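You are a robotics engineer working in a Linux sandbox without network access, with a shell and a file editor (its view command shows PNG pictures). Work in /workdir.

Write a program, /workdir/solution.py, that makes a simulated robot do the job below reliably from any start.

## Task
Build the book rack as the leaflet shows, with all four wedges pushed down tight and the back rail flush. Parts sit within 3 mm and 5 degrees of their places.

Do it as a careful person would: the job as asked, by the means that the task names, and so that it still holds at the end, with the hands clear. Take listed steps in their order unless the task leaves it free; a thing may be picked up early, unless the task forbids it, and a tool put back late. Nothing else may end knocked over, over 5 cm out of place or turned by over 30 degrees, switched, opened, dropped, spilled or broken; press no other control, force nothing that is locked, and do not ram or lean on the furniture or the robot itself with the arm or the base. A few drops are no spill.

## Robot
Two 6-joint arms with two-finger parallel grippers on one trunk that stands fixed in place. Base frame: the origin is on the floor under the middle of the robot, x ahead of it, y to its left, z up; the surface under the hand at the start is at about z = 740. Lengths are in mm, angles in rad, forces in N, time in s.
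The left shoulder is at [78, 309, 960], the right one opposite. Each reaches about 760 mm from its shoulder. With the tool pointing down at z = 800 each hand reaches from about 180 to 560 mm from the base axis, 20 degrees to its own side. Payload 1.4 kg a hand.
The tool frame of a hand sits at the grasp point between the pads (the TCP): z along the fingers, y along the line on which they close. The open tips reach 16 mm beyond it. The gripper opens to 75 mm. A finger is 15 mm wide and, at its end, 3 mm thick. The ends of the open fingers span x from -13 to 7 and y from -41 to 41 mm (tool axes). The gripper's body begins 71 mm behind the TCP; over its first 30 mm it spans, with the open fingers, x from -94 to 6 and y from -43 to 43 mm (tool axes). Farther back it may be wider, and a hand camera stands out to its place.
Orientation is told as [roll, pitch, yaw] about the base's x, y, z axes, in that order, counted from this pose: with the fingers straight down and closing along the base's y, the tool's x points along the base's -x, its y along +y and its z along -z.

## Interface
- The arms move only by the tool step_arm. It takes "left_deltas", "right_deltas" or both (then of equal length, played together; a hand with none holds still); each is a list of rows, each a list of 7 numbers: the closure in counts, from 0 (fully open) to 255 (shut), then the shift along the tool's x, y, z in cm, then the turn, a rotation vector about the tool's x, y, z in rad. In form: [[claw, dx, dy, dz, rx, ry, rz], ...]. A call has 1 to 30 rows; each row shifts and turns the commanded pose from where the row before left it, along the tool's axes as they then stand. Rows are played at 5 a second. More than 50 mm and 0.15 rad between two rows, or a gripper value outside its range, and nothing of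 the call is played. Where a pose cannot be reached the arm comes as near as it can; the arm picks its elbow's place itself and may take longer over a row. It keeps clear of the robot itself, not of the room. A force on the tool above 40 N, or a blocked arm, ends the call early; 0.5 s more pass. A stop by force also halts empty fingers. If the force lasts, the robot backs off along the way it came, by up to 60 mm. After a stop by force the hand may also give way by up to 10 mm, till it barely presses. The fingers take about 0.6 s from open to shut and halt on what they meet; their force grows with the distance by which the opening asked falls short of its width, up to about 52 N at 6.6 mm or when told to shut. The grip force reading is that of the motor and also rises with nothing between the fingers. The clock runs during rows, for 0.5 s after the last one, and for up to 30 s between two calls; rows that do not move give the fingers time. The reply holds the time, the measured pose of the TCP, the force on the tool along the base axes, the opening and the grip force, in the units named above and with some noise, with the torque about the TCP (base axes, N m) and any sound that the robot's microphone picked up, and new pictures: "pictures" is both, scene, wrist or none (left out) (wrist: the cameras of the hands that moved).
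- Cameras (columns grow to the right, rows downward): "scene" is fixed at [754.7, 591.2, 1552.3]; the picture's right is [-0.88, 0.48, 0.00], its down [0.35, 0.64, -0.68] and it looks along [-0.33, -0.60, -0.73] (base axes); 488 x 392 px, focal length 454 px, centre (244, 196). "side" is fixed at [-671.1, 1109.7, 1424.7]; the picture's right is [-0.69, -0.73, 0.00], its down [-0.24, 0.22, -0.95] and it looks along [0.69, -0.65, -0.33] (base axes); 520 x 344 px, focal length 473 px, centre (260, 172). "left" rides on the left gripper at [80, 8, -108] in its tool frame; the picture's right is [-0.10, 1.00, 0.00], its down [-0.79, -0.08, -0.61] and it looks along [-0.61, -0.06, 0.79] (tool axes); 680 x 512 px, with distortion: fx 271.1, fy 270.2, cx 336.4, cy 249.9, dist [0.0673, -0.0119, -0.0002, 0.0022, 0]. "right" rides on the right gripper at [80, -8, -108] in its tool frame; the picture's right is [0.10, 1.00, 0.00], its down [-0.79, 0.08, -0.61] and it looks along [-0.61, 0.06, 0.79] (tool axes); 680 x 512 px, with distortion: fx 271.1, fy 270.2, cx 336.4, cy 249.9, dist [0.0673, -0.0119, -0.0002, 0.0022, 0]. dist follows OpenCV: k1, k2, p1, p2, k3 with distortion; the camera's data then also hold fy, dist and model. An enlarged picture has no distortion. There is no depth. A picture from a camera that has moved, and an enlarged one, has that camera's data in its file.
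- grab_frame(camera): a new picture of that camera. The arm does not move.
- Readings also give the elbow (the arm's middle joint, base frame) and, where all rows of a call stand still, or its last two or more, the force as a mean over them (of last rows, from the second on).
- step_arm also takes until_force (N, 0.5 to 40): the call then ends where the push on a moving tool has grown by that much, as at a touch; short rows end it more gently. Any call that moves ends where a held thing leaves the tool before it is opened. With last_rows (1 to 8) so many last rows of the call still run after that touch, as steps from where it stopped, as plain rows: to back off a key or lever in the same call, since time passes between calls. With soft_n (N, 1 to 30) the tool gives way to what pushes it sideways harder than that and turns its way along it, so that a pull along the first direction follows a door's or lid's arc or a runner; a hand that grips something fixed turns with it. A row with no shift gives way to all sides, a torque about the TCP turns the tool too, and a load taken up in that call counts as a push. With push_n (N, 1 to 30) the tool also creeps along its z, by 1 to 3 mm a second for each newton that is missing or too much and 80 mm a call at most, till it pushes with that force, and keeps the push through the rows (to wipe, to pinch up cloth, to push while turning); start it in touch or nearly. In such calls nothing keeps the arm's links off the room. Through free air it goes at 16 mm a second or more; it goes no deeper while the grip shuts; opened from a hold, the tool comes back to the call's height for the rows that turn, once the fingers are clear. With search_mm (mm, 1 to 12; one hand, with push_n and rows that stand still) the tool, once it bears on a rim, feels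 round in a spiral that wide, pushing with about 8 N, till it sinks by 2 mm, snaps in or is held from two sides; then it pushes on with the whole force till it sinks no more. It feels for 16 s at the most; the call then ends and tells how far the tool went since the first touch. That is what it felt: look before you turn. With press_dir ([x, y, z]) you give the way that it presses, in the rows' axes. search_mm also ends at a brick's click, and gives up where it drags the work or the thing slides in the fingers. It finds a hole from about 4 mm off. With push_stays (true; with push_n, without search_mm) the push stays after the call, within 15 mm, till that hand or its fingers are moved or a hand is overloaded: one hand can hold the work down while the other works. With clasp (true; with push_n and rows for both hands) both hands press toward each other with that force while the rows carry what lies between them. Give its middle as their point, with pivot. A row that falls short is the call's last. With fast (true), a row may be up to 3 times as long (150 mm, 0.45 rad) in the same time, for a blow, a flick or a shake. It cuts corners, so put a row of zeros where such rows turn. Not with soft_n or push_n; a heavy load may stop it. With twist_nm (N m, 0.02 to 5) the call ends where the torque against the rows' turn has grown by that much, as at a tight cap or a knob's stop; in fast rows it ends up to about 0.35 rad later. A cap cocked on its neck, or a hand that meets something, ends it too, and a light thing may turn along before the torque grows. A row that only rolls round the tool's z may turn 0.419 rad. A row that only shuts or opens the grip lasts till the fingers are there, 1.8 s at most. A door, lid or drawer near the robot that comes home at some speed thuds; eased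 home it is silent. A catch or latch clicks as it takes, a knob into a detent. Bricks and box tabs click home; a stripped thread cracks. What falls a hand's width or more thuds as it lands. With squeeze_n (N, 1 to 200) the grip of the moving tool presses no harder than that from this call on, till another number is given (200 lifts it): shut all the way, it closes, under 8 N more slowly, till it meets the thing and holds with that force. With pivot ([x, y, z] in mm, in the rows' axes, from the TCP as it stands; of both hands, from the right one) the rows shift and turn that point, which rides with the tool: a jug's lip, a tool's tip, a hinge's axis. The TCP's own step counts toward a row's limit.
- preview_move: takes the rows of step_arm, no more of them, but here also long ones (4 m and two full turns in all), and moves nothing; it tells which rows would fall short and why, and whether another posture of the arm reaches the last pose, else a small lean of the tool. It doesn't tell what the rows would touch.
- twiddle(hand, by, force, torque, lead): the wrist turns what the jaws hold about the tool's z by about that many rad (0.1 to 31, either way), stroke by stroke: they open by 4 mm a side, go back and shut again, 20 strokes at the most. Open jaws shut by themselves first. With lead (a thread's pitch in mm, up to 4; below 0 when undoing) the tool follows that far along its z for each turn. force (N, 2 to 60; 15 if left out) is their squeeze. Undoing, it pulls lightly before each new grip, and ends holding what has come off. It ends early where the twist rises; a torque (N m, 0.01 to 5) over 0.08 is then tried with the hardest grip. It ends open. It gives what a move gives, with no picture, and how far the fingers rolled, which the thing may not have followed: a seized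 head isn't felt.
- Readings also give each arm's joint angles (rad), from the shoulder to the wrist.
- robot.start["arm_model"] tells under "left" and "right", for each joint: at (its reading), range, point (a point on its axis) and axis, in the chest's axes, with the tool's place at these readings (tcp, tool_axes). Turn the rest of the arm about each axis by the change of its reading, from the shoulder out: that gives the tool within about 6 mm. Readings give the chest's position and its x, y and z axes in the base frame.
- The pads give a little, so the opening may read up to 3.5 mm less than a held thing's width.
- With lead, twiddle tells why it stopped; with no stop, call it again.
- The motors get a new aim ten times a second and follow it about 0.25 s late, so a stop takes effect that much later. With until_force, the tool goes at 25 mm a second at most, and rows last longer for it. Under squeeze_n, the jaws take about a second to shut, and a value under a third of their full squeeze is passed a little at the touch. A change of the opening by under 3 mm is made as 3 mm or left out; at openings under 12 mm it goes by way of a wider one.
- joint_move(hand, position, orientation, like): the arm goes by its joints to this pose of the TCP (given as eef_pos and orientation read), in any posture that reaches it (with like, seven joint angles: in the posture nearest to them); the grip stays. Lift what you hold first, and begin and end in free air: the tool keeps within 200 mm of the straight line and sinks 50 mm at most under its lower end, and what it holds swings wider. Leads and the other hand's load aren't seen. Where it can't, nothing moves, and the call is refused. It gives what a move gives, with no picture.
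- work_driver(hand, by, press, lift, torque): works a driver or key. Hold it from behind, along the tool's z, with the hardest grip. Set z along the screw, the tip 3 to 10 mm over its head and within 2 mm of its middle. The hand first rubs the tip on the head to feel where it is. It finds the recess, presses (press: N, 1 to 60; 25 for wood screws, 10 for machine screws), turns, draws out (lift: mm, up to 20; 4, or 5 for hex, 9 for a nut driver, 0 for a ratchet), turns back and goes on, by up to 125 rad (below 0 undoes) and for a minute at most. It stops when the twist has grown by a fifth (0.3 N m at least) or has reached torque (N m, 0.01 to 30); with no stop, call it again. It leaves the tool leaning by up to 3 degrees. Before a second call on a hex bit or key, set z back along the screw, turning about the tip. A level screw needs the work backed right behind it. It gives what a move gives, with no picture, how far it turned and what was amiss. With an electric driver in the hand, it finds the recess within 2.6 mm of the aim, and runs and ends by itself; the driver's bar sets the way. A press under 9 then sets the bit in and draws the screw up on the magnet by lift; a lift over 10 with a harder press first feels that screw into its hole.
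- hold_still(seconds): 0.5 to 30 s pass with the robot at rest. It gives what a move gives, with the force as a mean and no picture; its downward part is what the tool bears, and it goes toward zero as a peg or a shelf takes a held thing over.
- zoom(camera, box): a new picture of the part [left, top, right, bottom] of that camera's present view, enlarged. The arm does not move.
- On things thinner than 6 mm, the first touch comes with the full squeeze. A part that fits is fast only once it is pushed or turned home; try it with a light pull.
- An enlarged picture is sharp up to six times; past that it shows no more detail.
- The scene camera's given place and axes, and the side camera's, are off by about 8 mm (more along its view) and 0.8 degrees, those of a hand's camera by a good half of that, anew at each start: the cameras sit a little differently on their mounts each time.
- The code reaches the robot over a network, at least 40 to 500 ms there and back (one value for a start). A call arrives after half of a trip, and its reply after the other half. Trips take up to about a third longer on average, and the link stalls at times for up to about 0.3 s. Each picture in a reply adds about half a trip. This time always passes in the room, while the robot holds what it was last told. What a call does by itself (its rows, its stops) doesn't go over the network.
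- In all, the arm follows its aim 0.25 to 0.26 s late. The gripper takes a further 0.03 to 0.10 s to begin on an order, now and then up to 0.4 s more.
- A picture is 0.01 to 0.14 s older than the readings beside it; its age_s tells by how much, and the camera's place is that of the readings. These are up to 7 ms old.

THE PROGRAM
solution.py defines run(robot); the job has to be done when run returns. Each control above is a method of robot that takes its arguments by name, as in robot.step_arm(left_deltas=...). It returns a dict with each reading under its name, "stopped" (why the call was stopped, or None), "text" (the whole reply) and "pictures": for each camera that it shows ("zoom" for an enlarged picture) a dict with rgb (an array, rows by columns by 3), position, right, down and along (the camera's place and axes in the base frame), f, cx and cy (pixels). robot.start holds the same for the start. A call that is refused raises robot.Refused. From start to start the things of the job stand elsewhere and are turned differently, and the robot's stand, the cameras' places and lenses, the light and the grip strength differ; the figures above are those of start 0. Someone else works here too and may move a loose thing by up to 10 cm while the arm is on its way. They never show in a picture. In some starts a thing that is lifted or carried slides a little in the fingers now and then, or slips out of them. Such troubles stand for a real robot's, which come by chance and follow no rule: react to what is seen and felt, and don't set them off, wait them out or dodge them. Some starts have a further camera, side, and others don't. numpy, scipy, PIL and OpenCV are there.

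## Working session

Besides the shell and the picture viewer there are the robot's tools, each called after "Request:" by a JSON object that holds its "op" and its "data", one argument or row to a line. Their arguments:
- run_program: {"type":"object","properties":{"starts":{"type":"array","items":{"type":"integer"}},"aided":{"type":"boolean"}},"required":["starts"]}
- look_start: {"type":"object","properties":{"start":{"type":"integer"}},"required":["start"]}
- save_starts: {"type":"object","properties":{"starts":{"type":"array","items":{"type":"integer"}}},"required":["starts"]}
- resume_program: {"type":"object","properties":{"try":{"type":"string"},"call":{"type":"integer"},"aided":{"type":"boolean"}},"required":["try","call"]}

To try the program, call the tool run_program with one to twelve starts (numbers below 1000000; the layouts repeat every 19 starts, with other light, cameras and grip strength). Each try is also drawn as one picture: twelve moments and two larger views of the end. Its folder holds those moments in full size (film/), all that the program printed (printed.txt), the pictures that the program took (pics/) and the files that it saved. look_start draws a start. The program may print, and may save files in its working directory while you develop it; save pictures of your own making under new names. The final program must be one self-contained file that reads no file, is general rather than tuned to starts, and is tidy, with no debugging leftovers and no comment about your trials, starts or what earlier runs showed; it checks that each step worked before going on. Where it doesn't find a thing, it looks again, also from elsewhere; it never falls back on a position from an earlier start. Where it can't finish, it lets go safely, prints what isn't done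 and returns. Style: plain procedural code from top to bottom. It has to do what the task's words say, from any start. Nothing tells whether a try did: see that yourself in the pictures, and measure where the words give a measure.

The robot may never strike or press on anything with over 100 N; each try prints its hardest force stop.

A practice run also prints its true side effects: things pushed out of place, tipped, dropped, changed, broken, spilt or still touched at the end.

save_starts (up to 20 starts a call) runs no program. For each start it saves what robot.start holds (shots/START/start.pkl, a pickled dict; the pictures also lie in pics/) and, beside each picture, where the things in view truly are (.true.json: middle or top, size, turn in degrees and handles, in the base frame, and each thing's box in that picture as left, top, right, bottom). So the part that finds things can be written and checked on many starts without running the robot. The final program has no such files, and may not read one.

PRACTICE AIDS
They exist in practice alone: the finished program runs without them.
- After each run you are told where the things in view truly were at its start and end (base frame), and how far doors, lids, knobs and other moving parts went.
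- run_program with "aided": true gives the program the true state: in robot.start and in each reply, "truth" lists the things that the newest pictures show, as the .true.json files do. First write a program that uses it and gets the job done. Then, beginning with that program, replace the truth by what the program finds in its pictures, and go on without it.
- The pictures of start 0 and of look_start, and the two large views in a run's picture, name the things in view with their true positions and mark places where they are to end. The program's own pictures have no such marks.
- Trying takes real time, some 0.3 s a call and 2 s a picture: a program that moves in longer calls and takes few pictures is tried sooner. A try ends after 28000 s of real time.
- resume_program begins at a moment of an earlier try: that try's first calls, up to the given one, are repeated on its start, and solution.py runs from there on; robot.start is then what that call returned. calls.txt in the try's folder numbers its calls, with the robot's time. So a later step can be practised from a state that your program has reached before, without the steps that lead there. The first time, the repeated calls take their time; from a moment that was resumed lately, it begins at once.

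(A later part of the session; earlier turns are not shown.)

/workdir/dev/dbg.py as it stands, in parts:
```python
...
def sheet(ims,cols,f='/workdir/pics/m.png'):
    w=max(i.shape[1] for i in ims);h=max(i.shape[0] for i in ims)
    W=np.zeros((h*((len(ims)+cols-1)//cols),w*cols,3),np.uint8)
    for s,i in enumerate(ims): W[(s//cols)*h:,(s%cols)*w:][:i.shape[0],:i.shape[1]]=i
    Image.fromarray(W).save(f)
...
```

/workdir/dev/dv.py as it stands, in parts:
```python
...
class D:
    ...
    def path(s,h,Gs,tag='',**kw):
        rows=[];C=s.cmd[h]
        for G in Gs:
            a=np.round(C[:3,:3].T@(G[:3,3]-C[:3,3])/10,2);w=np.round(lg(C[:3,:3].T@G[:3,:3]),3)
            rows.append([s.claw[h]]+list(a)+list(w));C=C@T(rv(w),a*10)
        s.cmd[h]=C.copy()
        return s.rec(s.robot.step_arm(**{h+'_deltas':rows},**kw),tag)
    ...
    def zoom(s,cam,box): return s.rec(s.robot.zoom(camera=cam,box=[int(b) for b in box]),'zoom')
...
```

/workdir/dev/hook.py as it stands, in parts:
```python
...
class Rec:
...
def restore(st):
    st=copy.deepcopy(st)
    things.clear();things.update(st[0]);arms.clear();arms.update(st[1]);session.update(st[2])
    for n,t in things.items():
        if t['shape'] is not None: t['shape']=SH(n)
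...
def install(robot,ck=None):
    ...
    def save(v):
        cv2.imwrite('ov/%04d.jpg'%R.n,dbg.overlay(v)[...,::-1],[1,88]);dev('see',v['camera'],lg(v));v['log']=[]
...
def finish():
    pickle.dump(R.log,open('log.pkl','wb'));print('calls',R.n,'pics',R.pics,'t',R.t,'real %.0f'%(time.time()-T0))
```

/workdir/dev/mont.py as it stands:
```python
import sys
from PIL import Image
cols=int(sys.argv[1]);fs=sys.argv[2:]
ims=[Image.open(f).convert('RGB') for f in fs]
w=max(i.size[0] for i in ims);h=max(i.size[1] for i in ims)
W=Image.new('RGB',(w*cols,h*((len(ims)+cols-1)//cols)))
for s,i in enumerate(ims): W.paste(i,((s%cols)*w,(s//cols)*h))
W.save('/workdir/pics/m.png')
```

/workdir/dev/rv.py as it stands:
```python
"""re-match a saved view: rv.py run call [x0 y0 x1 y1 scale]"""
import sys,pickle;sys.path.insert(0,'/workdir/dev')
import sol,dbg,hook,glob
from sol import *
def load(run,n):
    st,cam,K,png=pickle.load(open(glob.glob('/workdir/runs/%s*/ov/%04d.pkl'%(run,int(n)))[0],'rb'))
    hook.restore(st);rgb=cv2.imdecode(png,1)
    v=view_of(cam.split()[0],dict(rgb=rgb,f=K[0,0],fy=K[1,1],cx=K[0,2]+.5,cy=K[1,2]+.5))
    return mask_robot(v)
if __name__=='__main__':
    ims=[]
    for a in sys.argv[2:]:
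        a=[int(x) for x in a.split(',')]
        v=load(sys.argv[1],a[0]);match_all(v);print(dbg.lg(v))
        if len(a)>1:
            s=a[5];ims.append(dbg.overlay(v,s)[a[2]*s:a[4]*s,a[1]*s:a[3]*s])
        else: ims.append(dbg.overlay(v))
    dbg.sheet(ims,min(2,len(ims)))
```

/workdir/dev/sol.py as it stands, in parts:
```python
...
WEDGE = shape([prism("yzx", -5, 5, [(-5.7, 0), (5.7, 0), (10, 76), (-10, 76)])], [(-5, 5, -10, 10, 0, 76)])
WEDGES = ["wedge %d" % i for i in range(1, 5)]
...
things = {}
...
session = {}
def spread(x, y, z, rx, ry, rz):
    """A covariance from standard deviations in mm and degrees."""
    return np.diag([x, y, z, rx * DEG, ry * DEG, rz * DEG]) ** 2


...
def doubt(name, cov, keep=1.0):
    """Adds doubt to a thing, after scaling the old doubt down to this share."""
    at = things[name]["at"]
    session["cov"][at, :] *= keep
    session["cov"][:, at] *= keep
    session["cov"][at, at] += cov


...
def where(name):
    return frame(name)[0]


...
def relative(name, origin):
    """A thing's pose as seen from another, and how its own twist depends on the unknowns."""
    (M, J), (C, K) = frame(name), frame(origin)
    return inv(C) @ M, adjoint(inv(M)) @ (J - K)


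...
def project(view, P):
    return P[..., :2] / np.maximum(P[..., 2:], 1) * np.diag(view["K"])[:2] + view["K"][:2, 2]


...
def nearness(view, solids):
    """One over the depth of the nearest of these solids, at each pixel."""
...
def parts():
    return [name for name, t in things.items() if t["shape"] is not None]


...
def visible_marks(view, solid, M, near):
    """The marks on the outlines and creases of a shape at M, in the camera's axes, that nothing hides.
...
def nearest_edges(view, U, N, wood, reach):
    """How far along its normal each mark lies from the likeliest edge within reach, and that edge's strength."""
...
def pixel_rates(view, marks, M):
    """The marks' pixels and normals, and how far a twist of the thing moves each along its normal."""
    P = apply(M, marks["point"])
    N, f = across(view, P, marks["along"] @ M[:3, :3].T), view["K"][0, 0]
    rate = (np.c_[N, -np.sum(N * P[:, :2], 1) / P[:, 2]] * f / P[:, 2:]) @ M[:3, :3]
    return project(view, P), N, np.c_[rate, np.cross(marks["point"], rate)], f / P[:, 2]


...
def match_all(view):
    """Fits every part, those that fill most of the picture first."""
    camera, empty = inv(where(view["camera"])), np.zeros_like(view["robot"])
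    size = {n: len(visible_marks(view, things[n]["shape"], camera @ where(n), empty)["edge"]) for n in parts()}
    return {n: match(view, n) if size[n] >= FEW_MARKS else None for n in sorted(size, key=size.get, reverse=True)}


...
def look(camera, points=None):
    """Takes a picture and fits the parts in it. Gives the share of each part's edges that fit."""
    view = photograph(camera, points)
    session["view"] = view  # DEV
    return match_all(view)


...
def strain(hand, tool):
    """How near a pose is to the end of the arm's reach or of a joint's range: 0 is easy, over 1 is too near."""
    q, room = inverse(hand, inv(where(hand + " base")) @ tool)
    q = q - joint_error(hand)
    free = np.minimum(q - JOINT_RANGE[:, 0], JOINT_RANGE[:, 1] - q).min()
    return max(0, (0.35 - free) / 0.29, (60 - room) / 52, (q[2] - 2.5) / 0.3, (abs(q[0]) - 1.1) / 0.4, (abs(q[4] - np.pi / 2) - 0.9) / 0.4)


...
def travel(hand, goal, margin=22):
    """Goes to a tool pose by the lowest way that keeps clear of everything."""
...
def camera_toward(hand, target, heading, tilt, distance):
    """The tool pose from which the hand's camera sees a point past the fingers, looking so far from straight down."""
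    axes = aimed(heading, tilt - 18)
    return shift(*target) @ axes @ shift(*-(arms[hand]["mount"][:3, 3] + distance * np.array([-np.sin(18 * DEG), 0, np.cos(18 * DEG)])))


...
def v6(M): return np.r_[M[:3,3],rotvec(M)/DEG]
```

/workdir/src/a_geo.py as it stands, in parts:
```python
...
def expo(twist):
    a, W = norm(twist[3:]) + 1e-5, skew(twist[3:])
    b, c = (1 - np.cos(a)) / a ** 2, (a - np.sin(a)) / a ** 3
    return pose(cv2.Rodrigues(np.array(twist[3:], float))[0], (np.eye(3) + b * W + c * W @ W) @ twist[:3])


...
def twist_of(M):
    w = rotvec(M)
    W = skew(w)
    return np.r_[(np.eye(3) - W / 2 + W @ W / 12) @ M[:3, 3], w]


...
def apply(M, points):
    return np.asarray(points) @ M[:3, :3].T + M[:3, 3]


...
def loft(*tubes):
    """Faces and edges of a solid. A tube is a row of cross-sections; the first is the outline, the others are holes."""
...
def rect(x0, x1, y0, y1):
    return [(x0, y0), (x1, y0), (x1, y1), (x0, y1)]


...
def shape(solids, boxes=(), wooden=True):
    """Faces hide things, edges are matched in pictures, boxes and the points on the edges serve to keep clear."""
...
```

View /workdir/pics/m.png

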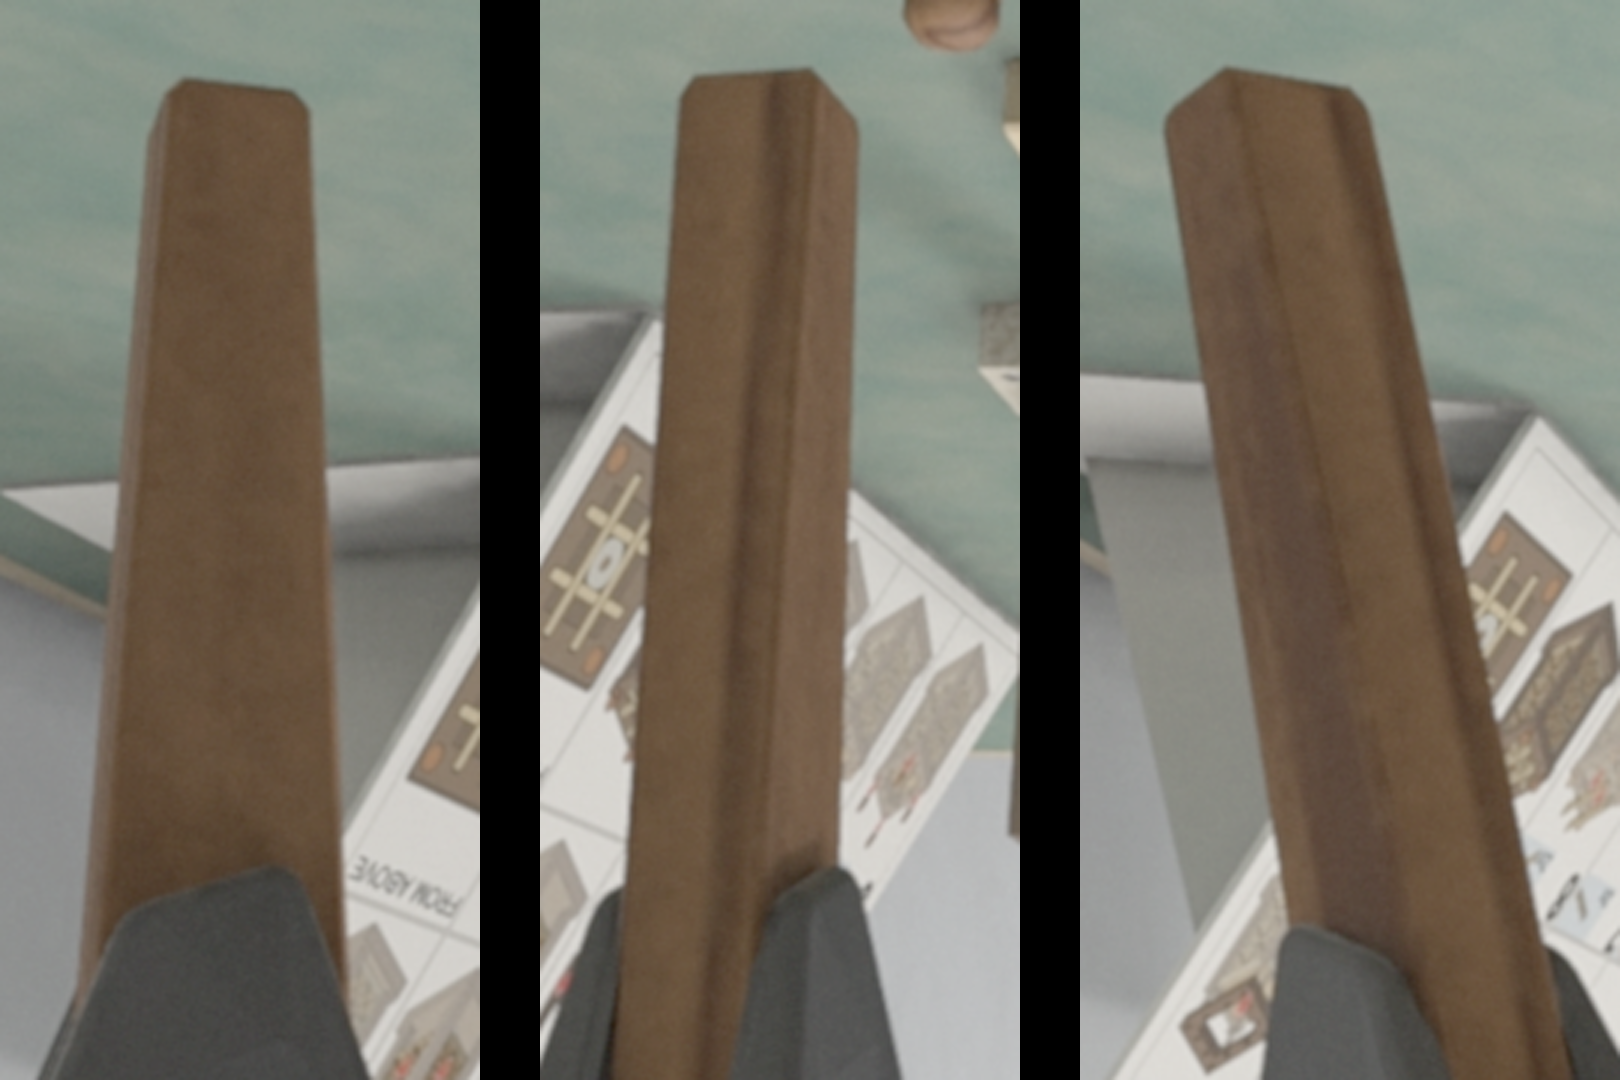

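```bash
cd /workdir; cat > /tmp/w2.py <<'E'
import sys;sys.path.insert(0,'/workdir/dev')
from rv import *
from scipy.optimize import least_squares
def wedge(p):
    a0,b0,a1,b1,c=p
    def sec(z,k): 
        a=a0+(a1-a0)*z/76;b=b0+(b1-b0)*z/76
        return [(x,y,z) for x,y in rect(-5+k,5-k,a+k,b-k)]
    return shape([loft(np.array([sec(0,c),sec(c,0),sec(76,0)]))],[(-5,5,-10,10,0,76)])
p=np.array([-4.8,4.8,-9.7,9.7,1.1])
views=[]
for n in (155,160,165,153,158,163,142,146):
    v=load('019_start16',n)
    things['wedge 4']['shape']=wedge(p)
    if n in (155,160,165): doubt('wedge 4',spread(3,3,3,1,1,1))
    M0,J=relative('wedge 4',v['camera']);cov=J@session['cov']@J.T
    match_all(v);print(n,dbg.lg(v))
    M=relative('wedge 4',v['camera'])[0]
    others=np.maximum(v['robot'],nearness(v,[(things[k]['shape'],where(k)) for k in parts() if k!='wedge 4']))
    views.append([n,v,M0,cov,M,others,where(v['camera'])])
for it in range(4):
    S=wedge(p);data=[]
    for n,v,M0,cov,M,others,cam in views:
        m=visible_marks(v,S,M,others)
        # self occlusion is nil for a convex part
        U,N,_,sc=pixel_rates(v,m,M);miss,st=nearest_edges(v,U,N,m['wood']*0,4)
        ok=st>.08
        data.append((m['edge'][ok],(U+N*miss[:,None])[ok]))
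    def res(x):
        S=wedge(x[:5]);E=S['edges'];r=[]
        for i,((n,v,M0,cov,M,others,cam),(e,U)) in enumerate(zip(views,data)):
            Mi=M@expo(x[5+6*i:11+6*i])
            A=project(v,apply(Mi,E[e,0]));B=project(v,apply(Mi,E[e,1]));d=B-A
            r.append(np.cross(np.c_[d,0*d[:,0]],np.c_[U-A,0*d[:,0]])[:,2]/norm(d,axis=1))
            r.append(np.linalg.solve(np.linalg.cholesky(cov*1.0),twist_of(inv(M0)@Mi))*1.0)
        r.append([(x[2]+x[3])*10])
        return np.concatenate(r)
    o=least_squares(res,np.r_[p,np.zeros(6*len(views))],loss='soft_l1',x_scale='jac')
    p=o.x[:5];print(p,o.cost)
    for i,w in enumerate(views): w[4]=w[4]@expo(o.x[5+6*i:11+6*i])
ims=[]
for n,v,M0,cov,M,others,cam in views[:6]:
    print(n,v6(inv(M0)@M))
    im=cv2.resize((255*(v['rgb']/255)**.6).astype(np.uint8),None,fx=2,fy=2,interpolation=cv2.INTER_CUBIC)
    m=visible_marks(v,wedge(p),M,others*0)
    U=(project(v,apply(M,m['point']))+.5)*2-.5
    for u in U: cv2.circle(im,tuple(np.round(u*16).astype(int)),14,(255,0,255),-1,cv2.LINE_AA,4)
    x0,y0=np.maximum(U.min(0)-15,0).astype(int);x1,y1=(U.max(0)+15).astype(int)
    ims.append(im[y0:y1,x0:x1])
dbg.sheet(ims,6)
E
python3 /tmp/w2.py
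```

```text
155 w4:164/20/1.00/1
160 w4:109/19/0.99/1
165 w4:188/21/0.49/1 w4:188/25/0.67/1 MOVED:0/0/0.00/0 w4:188/56/0.97/2 MOVED:0/0/0.00/0
153 shelf:129/0/0.99/3 rightB:47/0/0.97/3 w4:117/1/0.86/0 leftB:130/0/0.88/1 stands:97/0/1.00/3 divider:27/0/1.00/1
158 w4:110/2/0.74/1 w4:110/20/0.92/1 MOVED:0/0/0.00/0 stands:88/0/1.00/1 divider:37/0/1.00/2 leftB:31/0/0.79/0 leftB:31/9/0.79/0 shelf:15/0/1.00/0
163 shelf:395/0/0.92/3 leftB:236/0/0.92/1 rightB:157/0/0.97/2 w4:112/1/0.79/0 w4:112/20/0.97/1 MOVED:0/0/0.00/0
142 stands:238/4/1.00/2 shelf:11/0/1.00/7 leftB:47/0/0.94/15 w4:31/2/0.94/2 w3:22/1/0.87/1 w2:17/0/0.95/0 w1:15/0/1.00/0
146 stands:223/4/1.00/2 leftB:24/0/0.93/1 w4:34/0/0.93/0 w3:24/0/0.85/1 w2:19/0/0.95/0 w1:15/0/0.92/0
[-2.52  6.46 -9.71  9.75  1.06] 181.49040536143724
[-2.54  6.4  -9.75  9.79  0.9 ] 121.52449689461433
[-2.55  6.47 -9.8   9.87  0.94] 127.58545104751475
[-2.51  6.46 -9.76  9.85  0.92] 123.85927648221812
155 [ 4.99  8.49 -1.58 -0.27 -0.95 -0.14]
160 [ 1.37  0.97  0.79 -1.44  0.18  0.53]
165 [-4.49  9.88 -3.32 -0.49  0.59  2.49]
153 [ 0.38 -2.4   0.35 -2.4  -0.57 -0.07]
158 [ 0.29 -1.92 -3.03  1.43 -0.88  2.82]
163 [ 0.08 -2.37 -3.65  1.79 -0.67  3.01]
```

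View /workdir/pics/m.png

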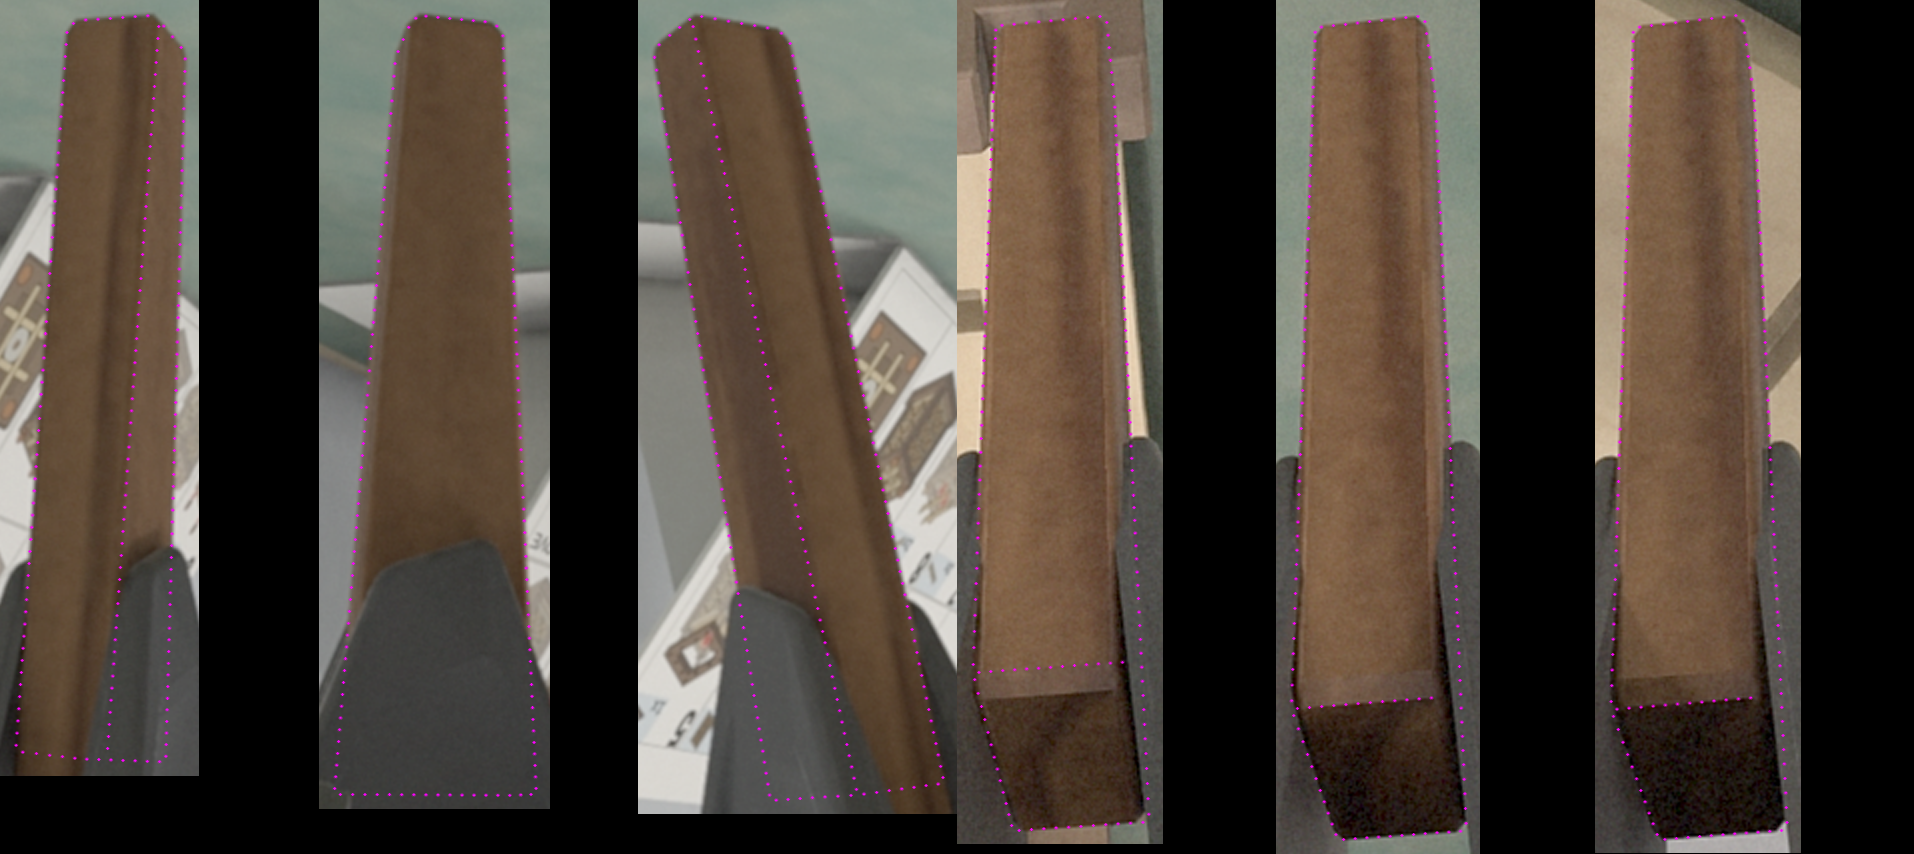

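```bash
cd /workdir; cat > /tmp/w3.py <<'E'
import sys;sys.path.insert(0,'/workdir/dev')
from rv import *
import glob,os
L=[]
for f in sorted(glob.glob('/workdir/runs/01[5-9]*/ov/*.pkl')):
    st,cam,K,png=pickle.load(open(f,'rb'))
    hook.restore(st)
    if 'wedge 2' not in things: continue
    M=relative('wedge 2',cam)[0];eye=inv(M)[:3,3]
    u=project({'K':K},apply(M,(0,0,40)));d=norm(eye)
    if M[2,3]>30 and 40<u[0]<(640 if 'scene' not in cam else 450) and 40<u[1]<470:
        L.append((abs(eye[0])/d*K[0,0]/d,f,cam,u,eye))
L.sort(key=lambda a:-a[0])
ims=[]
for s,f,cam,u,eye in L[:8]:
    print(round(s,2),f,cam,u,eye)
    rgb=cv2.imdecode(pickle.load(open(f,'rb'))[3],1)
    r=int(60*max(s,1)); x,y=u.astype(int)
    im=rgb[max(0,y-r):y+r,max(0,x-r*3//2):x+r*3//2]
    k=480/im.shape[1]
    ims.append(cv2.resize((255*(im/255)**.6).astype(np.uint8),None,fx=k,fy=k,interpolation=cv2.INTER_CUBIC))
dbg.sheet(ims,4)
E
python3 /tmp/w3.py; ls pics | head -50
```

```text
0.8 /workdir/runs/018_start3/ov/0078.pkl left camera [558.82 153.83] [-105.1   -97.69  135.66]
0.78 /workdir/runs/016_start3/ov/0103.pkl left camera [606.06 109.85] [ -90.78 -103.37  124.27]
0.77 /workdir/runs/016_start3/ov/0107.pkl left camera [619.09  96.79] [ -84.72 -103.47  120.52]
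0.77 /workdir/runs/016_start3/ov/0099.pkl left camera [597.81 114.97] [ -92.02 -101.77  128.13]
0.77 /workdir/runs/016_start3/ov/0093.pkl left camera [572.78 132.65] [-93.21 -96.45 133.41]
0.76 /workdir/runs/016_start3/ov/0105.pkl left camera [624.98  92.48] [ -89.21 -114.87  116.11]
0.76 /workdir/runs/016_start3/ov/0111.pkl left camera [630.48  93.05] [ -83.57 -105.87  120.03]
0.76 /workdir/runs/016_start3/ov/0119.pkl left camera [626.99 106.61] [ -87.53 -109.67  120.28]
m.png
scenes.png
```

View /workdir/pics/m.png

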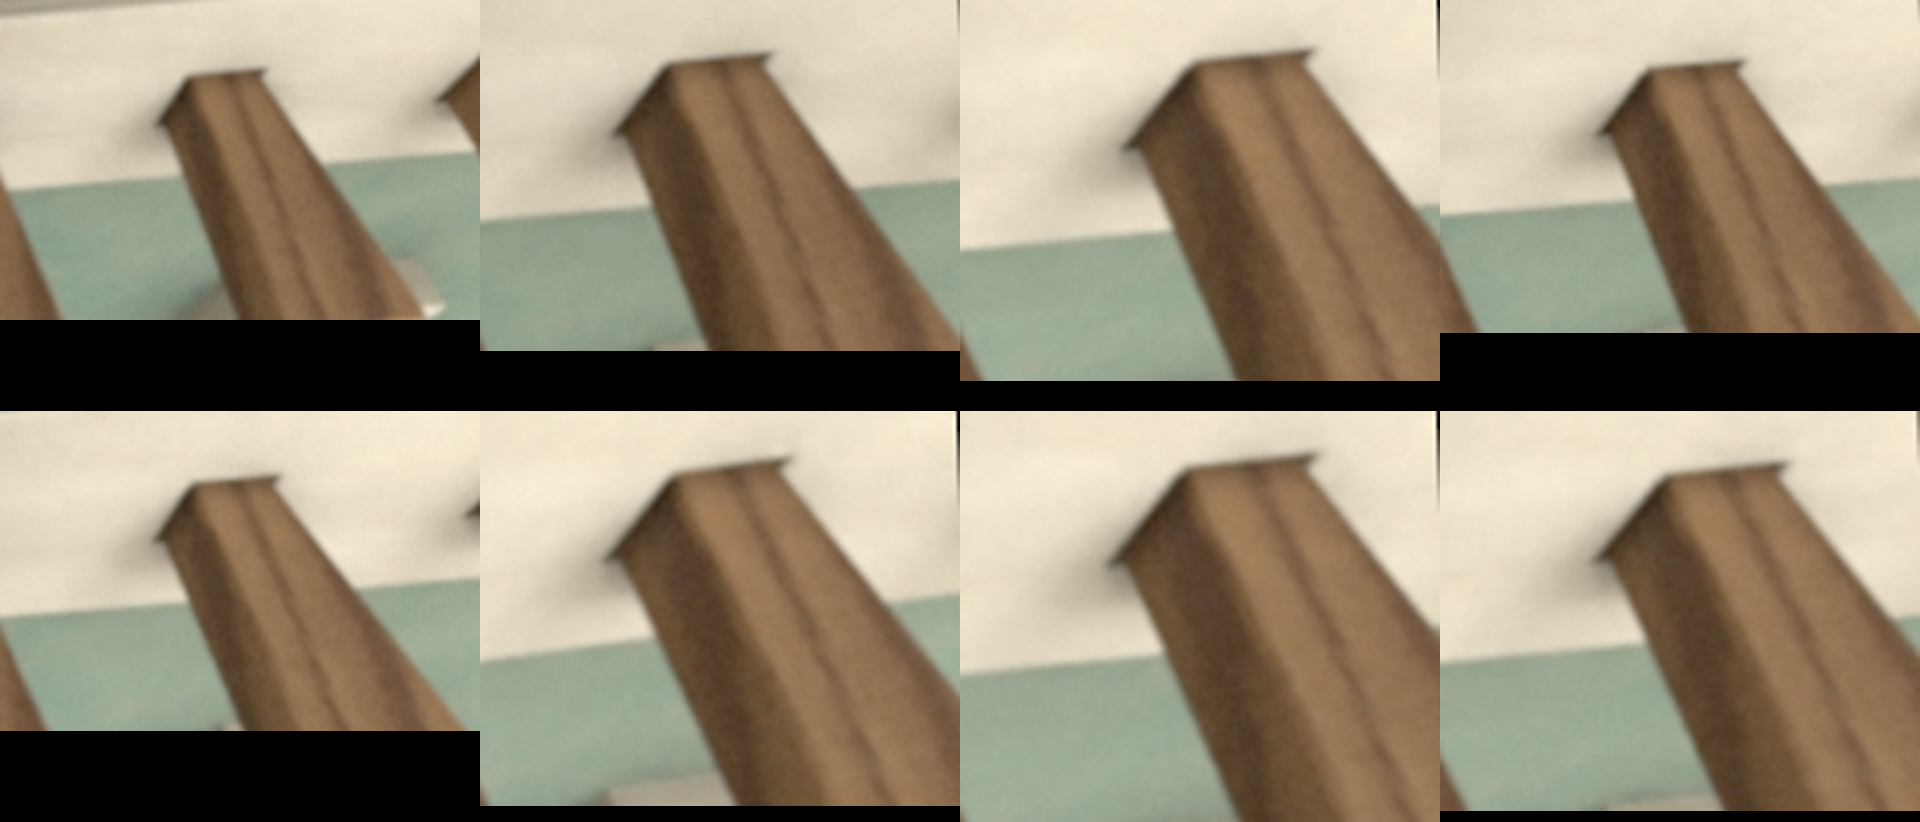

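```bash
cd /workdir; cat > solution.py <<'E'
import sys
sys.path.insert(0,'/workdir/dev')
import sol,hook
from sol import *
def run(robot):
    R=hook.install(robot,'/workdir/runs/018_start16/ck/0138.pkl')
    try:
        for n in WEDGES: things[n]['play']*=0
        P=apply(where('stands'),(-175,-70,45))
        pts=lambda names:np.vstack([apply(where(n),WEDGE['dots']) for n in names])
        for hd,tilt,d in ((-20,62,215),(-35,60,230),(5,50,230)):
            g=camera_toward('left',P,hd,tilt,d)
            print(hd,strain('left',g))
            if strain('left',g)<1.3:
                travel('left',g);look('left');look('left',pts(WEDGES[:2]));look('left',pts(WEDGES[2:]))
        look('scene',pts(WEDGES))
    except Trouble as e: print(e)
    finally: hook.finish()
E
python3 - <<'E'
import sys;sys.path.insert(0,'/workdir/dev')
import sol,hook,pickle
from sol import *
hook.restore(pickle.load(open('/workdir/runs/018_start16/ck/0138.pkl','rb')))
P=apply(where('stands'),(-175,-70,45))
for hd in (20,0,-20,-35,160,180,200):
  for tilt in (50,62,75):
    print(hd,tilt,[round(strain('left',camera_toward('left',P,hd,tilt,d)),2) for d in (200,230,260)],[round(strain('right',camera_toward('right',P,hd+40,tilt,d)),2) for d in (230,300)])
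E
ls runs/00[2-5]*/pics | head -80
```

```text
20 50 [0, 0, 0] [0, 0]
20 62 [np.float64(0.08), 0, 0] [0, 0]
20 75 [np.float64(0.4), np.float64(0.22), np.float64(0.57)] [0, np.float64(0.07)]
0 50 [np.float64(0.02), np.float64(0.01), 0] [np.float64(0.14), np.float64(0.28)]
0 62 [np.float64(0.78), np.float64(0.77), np.float64(0.68)] [np.float64(0.28), np.float64(0.49)]
0 75 [np.float64(1.52), np.float64(1.46), np.float64(1.27)] [np.float64(0.45), np.float64(0.74)]
-20 50 [np.float64(0.22), np.float64(0.24), np.float64(0.21)] [np.float64(0.28), np.float64(0.5)]
-20 62 [np.float64(1.11), np.float64(1.15), np.float64(1.11)] [np.float64(0.5), np.float64(0.8)]
-20 75 [np.float64(2.06), np.float64(2.07), np.float64(1.92)] [np.float64(0.74), np.float64(1.11)]
-35 50 [np.float64(0.21), np.float64(0.23), np.float64(0.18)] [np.float64(0.81), np.float64(0.86)]
-35 62 [np.float64(1.08), np.float64(1.11), np.float64(1.05)] [np.float64(0.59), np.float64(0.9)]
-35 75 [np.float64(1.99), np.float64(2.0), np.float64(1.85)] [np.float64(0.84), np.float64(1.19)]
160 50 [np.float64(4.84), np.float64(4.84), np.float64(4.85)] [np.float64(3.94), np.float64(5.01)]
160 62 [np.float64(4.85), np.float64(4.86), np.float64(4.86)] [np.float64(4.88), np.float64(6.01)]
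160 75 [np.float64(4.87), np.float64(4.87), np.float64(4.88)] [np.float64(5.79), np.float64(6.97)]
180 50 [np.float64(4.02), np.float64(4.08), np.float64(4.12)] [np.float64(4.34), np.float64(5.52)]
180 62 [np.float64(4.24), np.float64(4.28), np.float64(4.32)] [np.float64(5.39), np.float64(6.63)]
180 75 [np.float64(4.45), np.float64(4.48), np.float64(4.51)] [np.float64(6.38), np.float64(7.67)]
200 50 [np.float64(3.15), np.float64(3.26), np.float64(3.36)] [np.float64(5.01), np.float64(5.72)]
200 62 [np.float64(3.58), np.float64(3.67), np.float64(3.75)] [np.float64(5.6), np.float64(6.88)]
200 75 [np.float64(4.0), np.float64(4.06), np.float64(4.11)] [np.float64(6.62), np.float64(7.95)]
runs/002_start9/pics:
000_left.json
000_left.png
000_right.json
000_right.png
000_scene.json
000_scene.png
000_side.json
000_side.png
001_zoom.json
001_zoom.png
002_zoom.json
002_zoom.png
003_zoom.json
003_zoom.png
004_zoom.json
004_zoom.png
005_zoom.json
005_zoom.png
006_zoom.json
006_zoom.png
007_zoom.json
007_zoom.png
008_zoom.json
008_zoom.png
009_zoom.json
009_zoom.png

runs/003_start9/pics:
000_left.json
000_left.png
000_right.json
000_right.png
000_scene.json
000_scene.png
000_side.json
000_side.png

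runs/004_start9/pics:
000_left.json
000_left.png
000_right.json
000_right.png
000_scene.json
000_scene.png
000_side.json
000_side.png
001_right.json
001_right.png
002_right.json
002_right.png
003_zoom.json
003_zoom.png
005_zoom.json
005_zoom.png
006_zoom.json
006_zoom.png
007_zoom.json
007_zoom.png
008_zoom.json
008_zoom.png

runs/005_start0/pics:
000_left.json
000_left.png
000_right.json
000_right.png
000_scene.json
000_scene.png
000_side.json
000_side.png
002_left.json
002_left.png
003_zoom.json
003_zoom.png
007_left.json
007_left.png
008_zoom.json
008_zoom.png
012_left.json
```

```bash
cd /workdir; sed -i 's/((-20,62,215),(-35,60,230),(5,50,230))/((0,62,230),(20,70,230))/' solution.py; ls runs/005_start0/pics/*zoom.png runs/004_start9/pics/*zoom.png | wc -l; python3 - <<'E'
from PIL import Image,ImageDraw
import glob
fs=sorted(glob.glob('/workdir/runs/005_start0/pics/*zoom.png'))[:40]
W=Image.new('RGB',(8*220,5*170))
for i,f in enumerate(fs):
    im=Image.open(f).convert('RGB');im.thumbnail((220,170));ImageDraw.Draw(im).text((2,2),f[-12:-9],fill=(255,0,0));W.paste(im,((i%8)*220,(i//8)*170))
W.save('/workdir/pics/m.png')
E
```

```text
17
```

Request:
{"op": "resume_program", "data": {
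  "try": "018_start16",
  "call": 138
}}

```text
start 16: the program ran to its end; ended at 381 s after 10 calls; force stops 0; side effects: none; picture: runs/020_start16/film.png
truly, at the start (base frame, mm): maple shelf middle [544.0, -61.0, 759.0], turned 108.0 degrees; walnut end board middle [515.0, 255.0, 806.0], turned -90.0 degrees; walnut end board middle [515.0, -315.0, 806.0], turned -90.0 degrees; cherry wedge middle [340.0, 260.0, 782.0], turned -90.0 degrees; cherry wedge middle [340.0, 210.0, 782.0], turned -90.0 degrees; cherry wedge middle [340.0, 160.0, 782.0], turned -90.0 degrees; cherry wedge middle [340.0, 110.0, 782.0], turned -90.0 degrees; cherry divider middle [515.0, -385.0, 793.0], turned -90.0 degrees; notched back rail middle [315.0, -62.0, 754.0], turned -74.0 degrees; cherry cap middle [370.0, 490.0, 749.0], turned -90.0 degrees; cherry cap middle [425.0, 490.0, 749.0], turned -90.0 degrees; cherry cap middle [480.0, 490.0, 749.0], turned -90.0 degrees
truly, at the end (base frame, mm): maple shelf middle [351.0, -121.0, 759.0], turned 89.0 degrees; walnut end board middle [353.0, -3.0, 800.0], turned -91.0 degrees; walnut end board middle [350.0, -239.0, 800.0], turned -91.0 degrees; cherry wedge middle [340.0, 260.0, 782.0], turned -90.0 degrees; cherry wedge middle [340.0, 210.0, 782.0], turned -90.0 degrees; cherry wedge middle [340.0, 160.0, 782.0], turned -90.0 degrees; cherry wedge middle [340.0, 110.0, 782.0], turned -90.0 degrees; cherry divider middle [515.0, -385.0, 793.0], turned -90.0 degrees; notched back rail middle [420.0, -478.0, 754.0], turned -180.0 degrees; cherry cap middle [370.0, 490.0, 749.0], turned -90.0 degrees; cherry cap middle [425.0, 490.0, 749.0], turned -90.0 degrees; cherry cap middle [480.0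, 490.0, 749.0], turned -90.0 degrees; cherry cap middle [535.0, 490.0, 749.0], turned -90.0 degrees
0 0.7661589200579563
20 0.14605958950023518
calls 148 pics 7 t 378.1 real 33
```

View /workdir/pics/m.png

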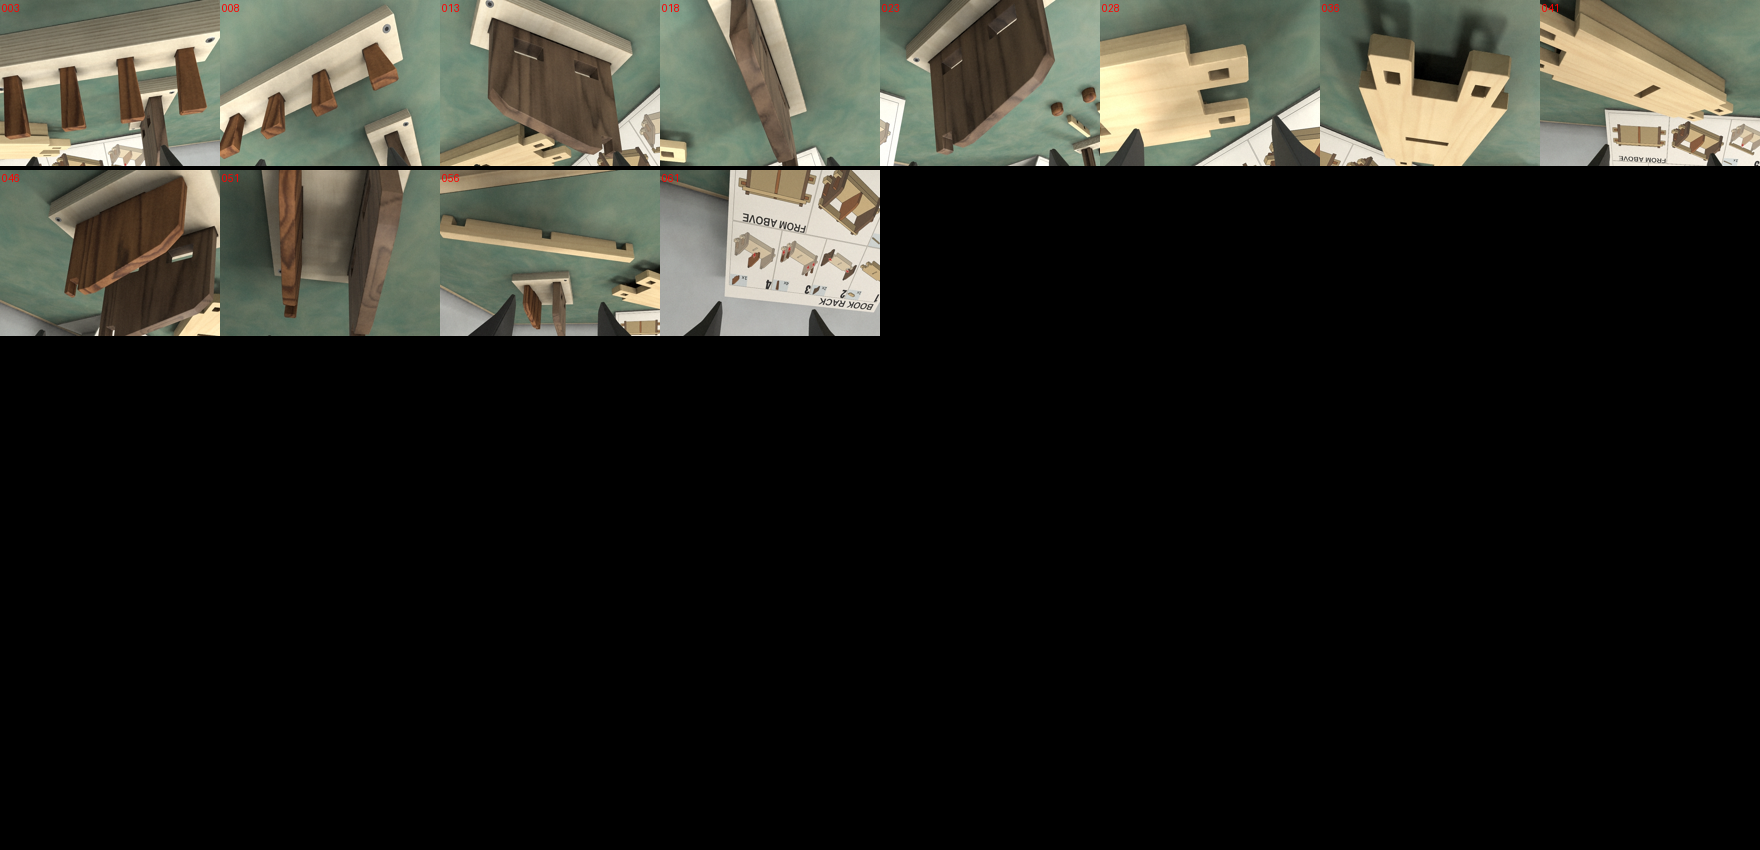

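```bash
cd /workdir; cat runs/020_start16/dev.txt; ls runs/020_start16/ov; python3 dev/mont.py 2 runs/020_start16/ov/014[1256].jpg
```

```text
141 372 see left camera shelf:76/4/1.00/2 stands:199/1/0.93/7 leftB:147/1/0.69/39 leftB:147/3/0.89/13 MOVED:0/0/0.00/0 w4:47/1/0.70/1 w1:46/0/0.61/0 w3:34/1/0.59/2 w2:34/0/0.67/1
142 372 see left camera stands:213/0/1.00/0 w1:164/1/0.58/0 w2:118/1/0.45/0 w3:42/1/1.00/0 shelf:13/0/1.00/0
143 372 see left camera stands:270/0/0.99/1 w4:169/1/0.47/0 w3:121/1/0.61/0 w2:19/1/0.13/0
145 378 see left camera stands:186/4/0.63/1 shelf:102/1/0.86/2 leftB:69/0/0.93/3 w3:46/0/0.60/1 w4:43/0/0.55/0 w1:40/0/0.65/1 w2:51/0/0.54/0
146 378 see left camera stands:302/0/0.84/3 w2:162/1/0.51/0 w1:133/0/0.41/0 w3:88/1/0.94/0
147 378 see left camera stands:330/0/0.79/1 w3:171/0/0.65/0 w4:160/1/0.66/0 w2:67/0/0.31/0
148 378 see scene camera stands:192/0/0.98/4 w3:42/0/0.68/1 w1:42/0/0.64/0 w2:42/0/0.57/0 w4:31/0/0.52/0 shelf:28/0/1.00/2
0141.jpg
0141.pkl
0142.jpg
0142.pkl
0143.jpg
0143.pkl
0145.jpg
0145.pkl
0146.jpg
0146.pkl
0147.jpg
0147.pkl
0148.jpg
0148.pkl
```

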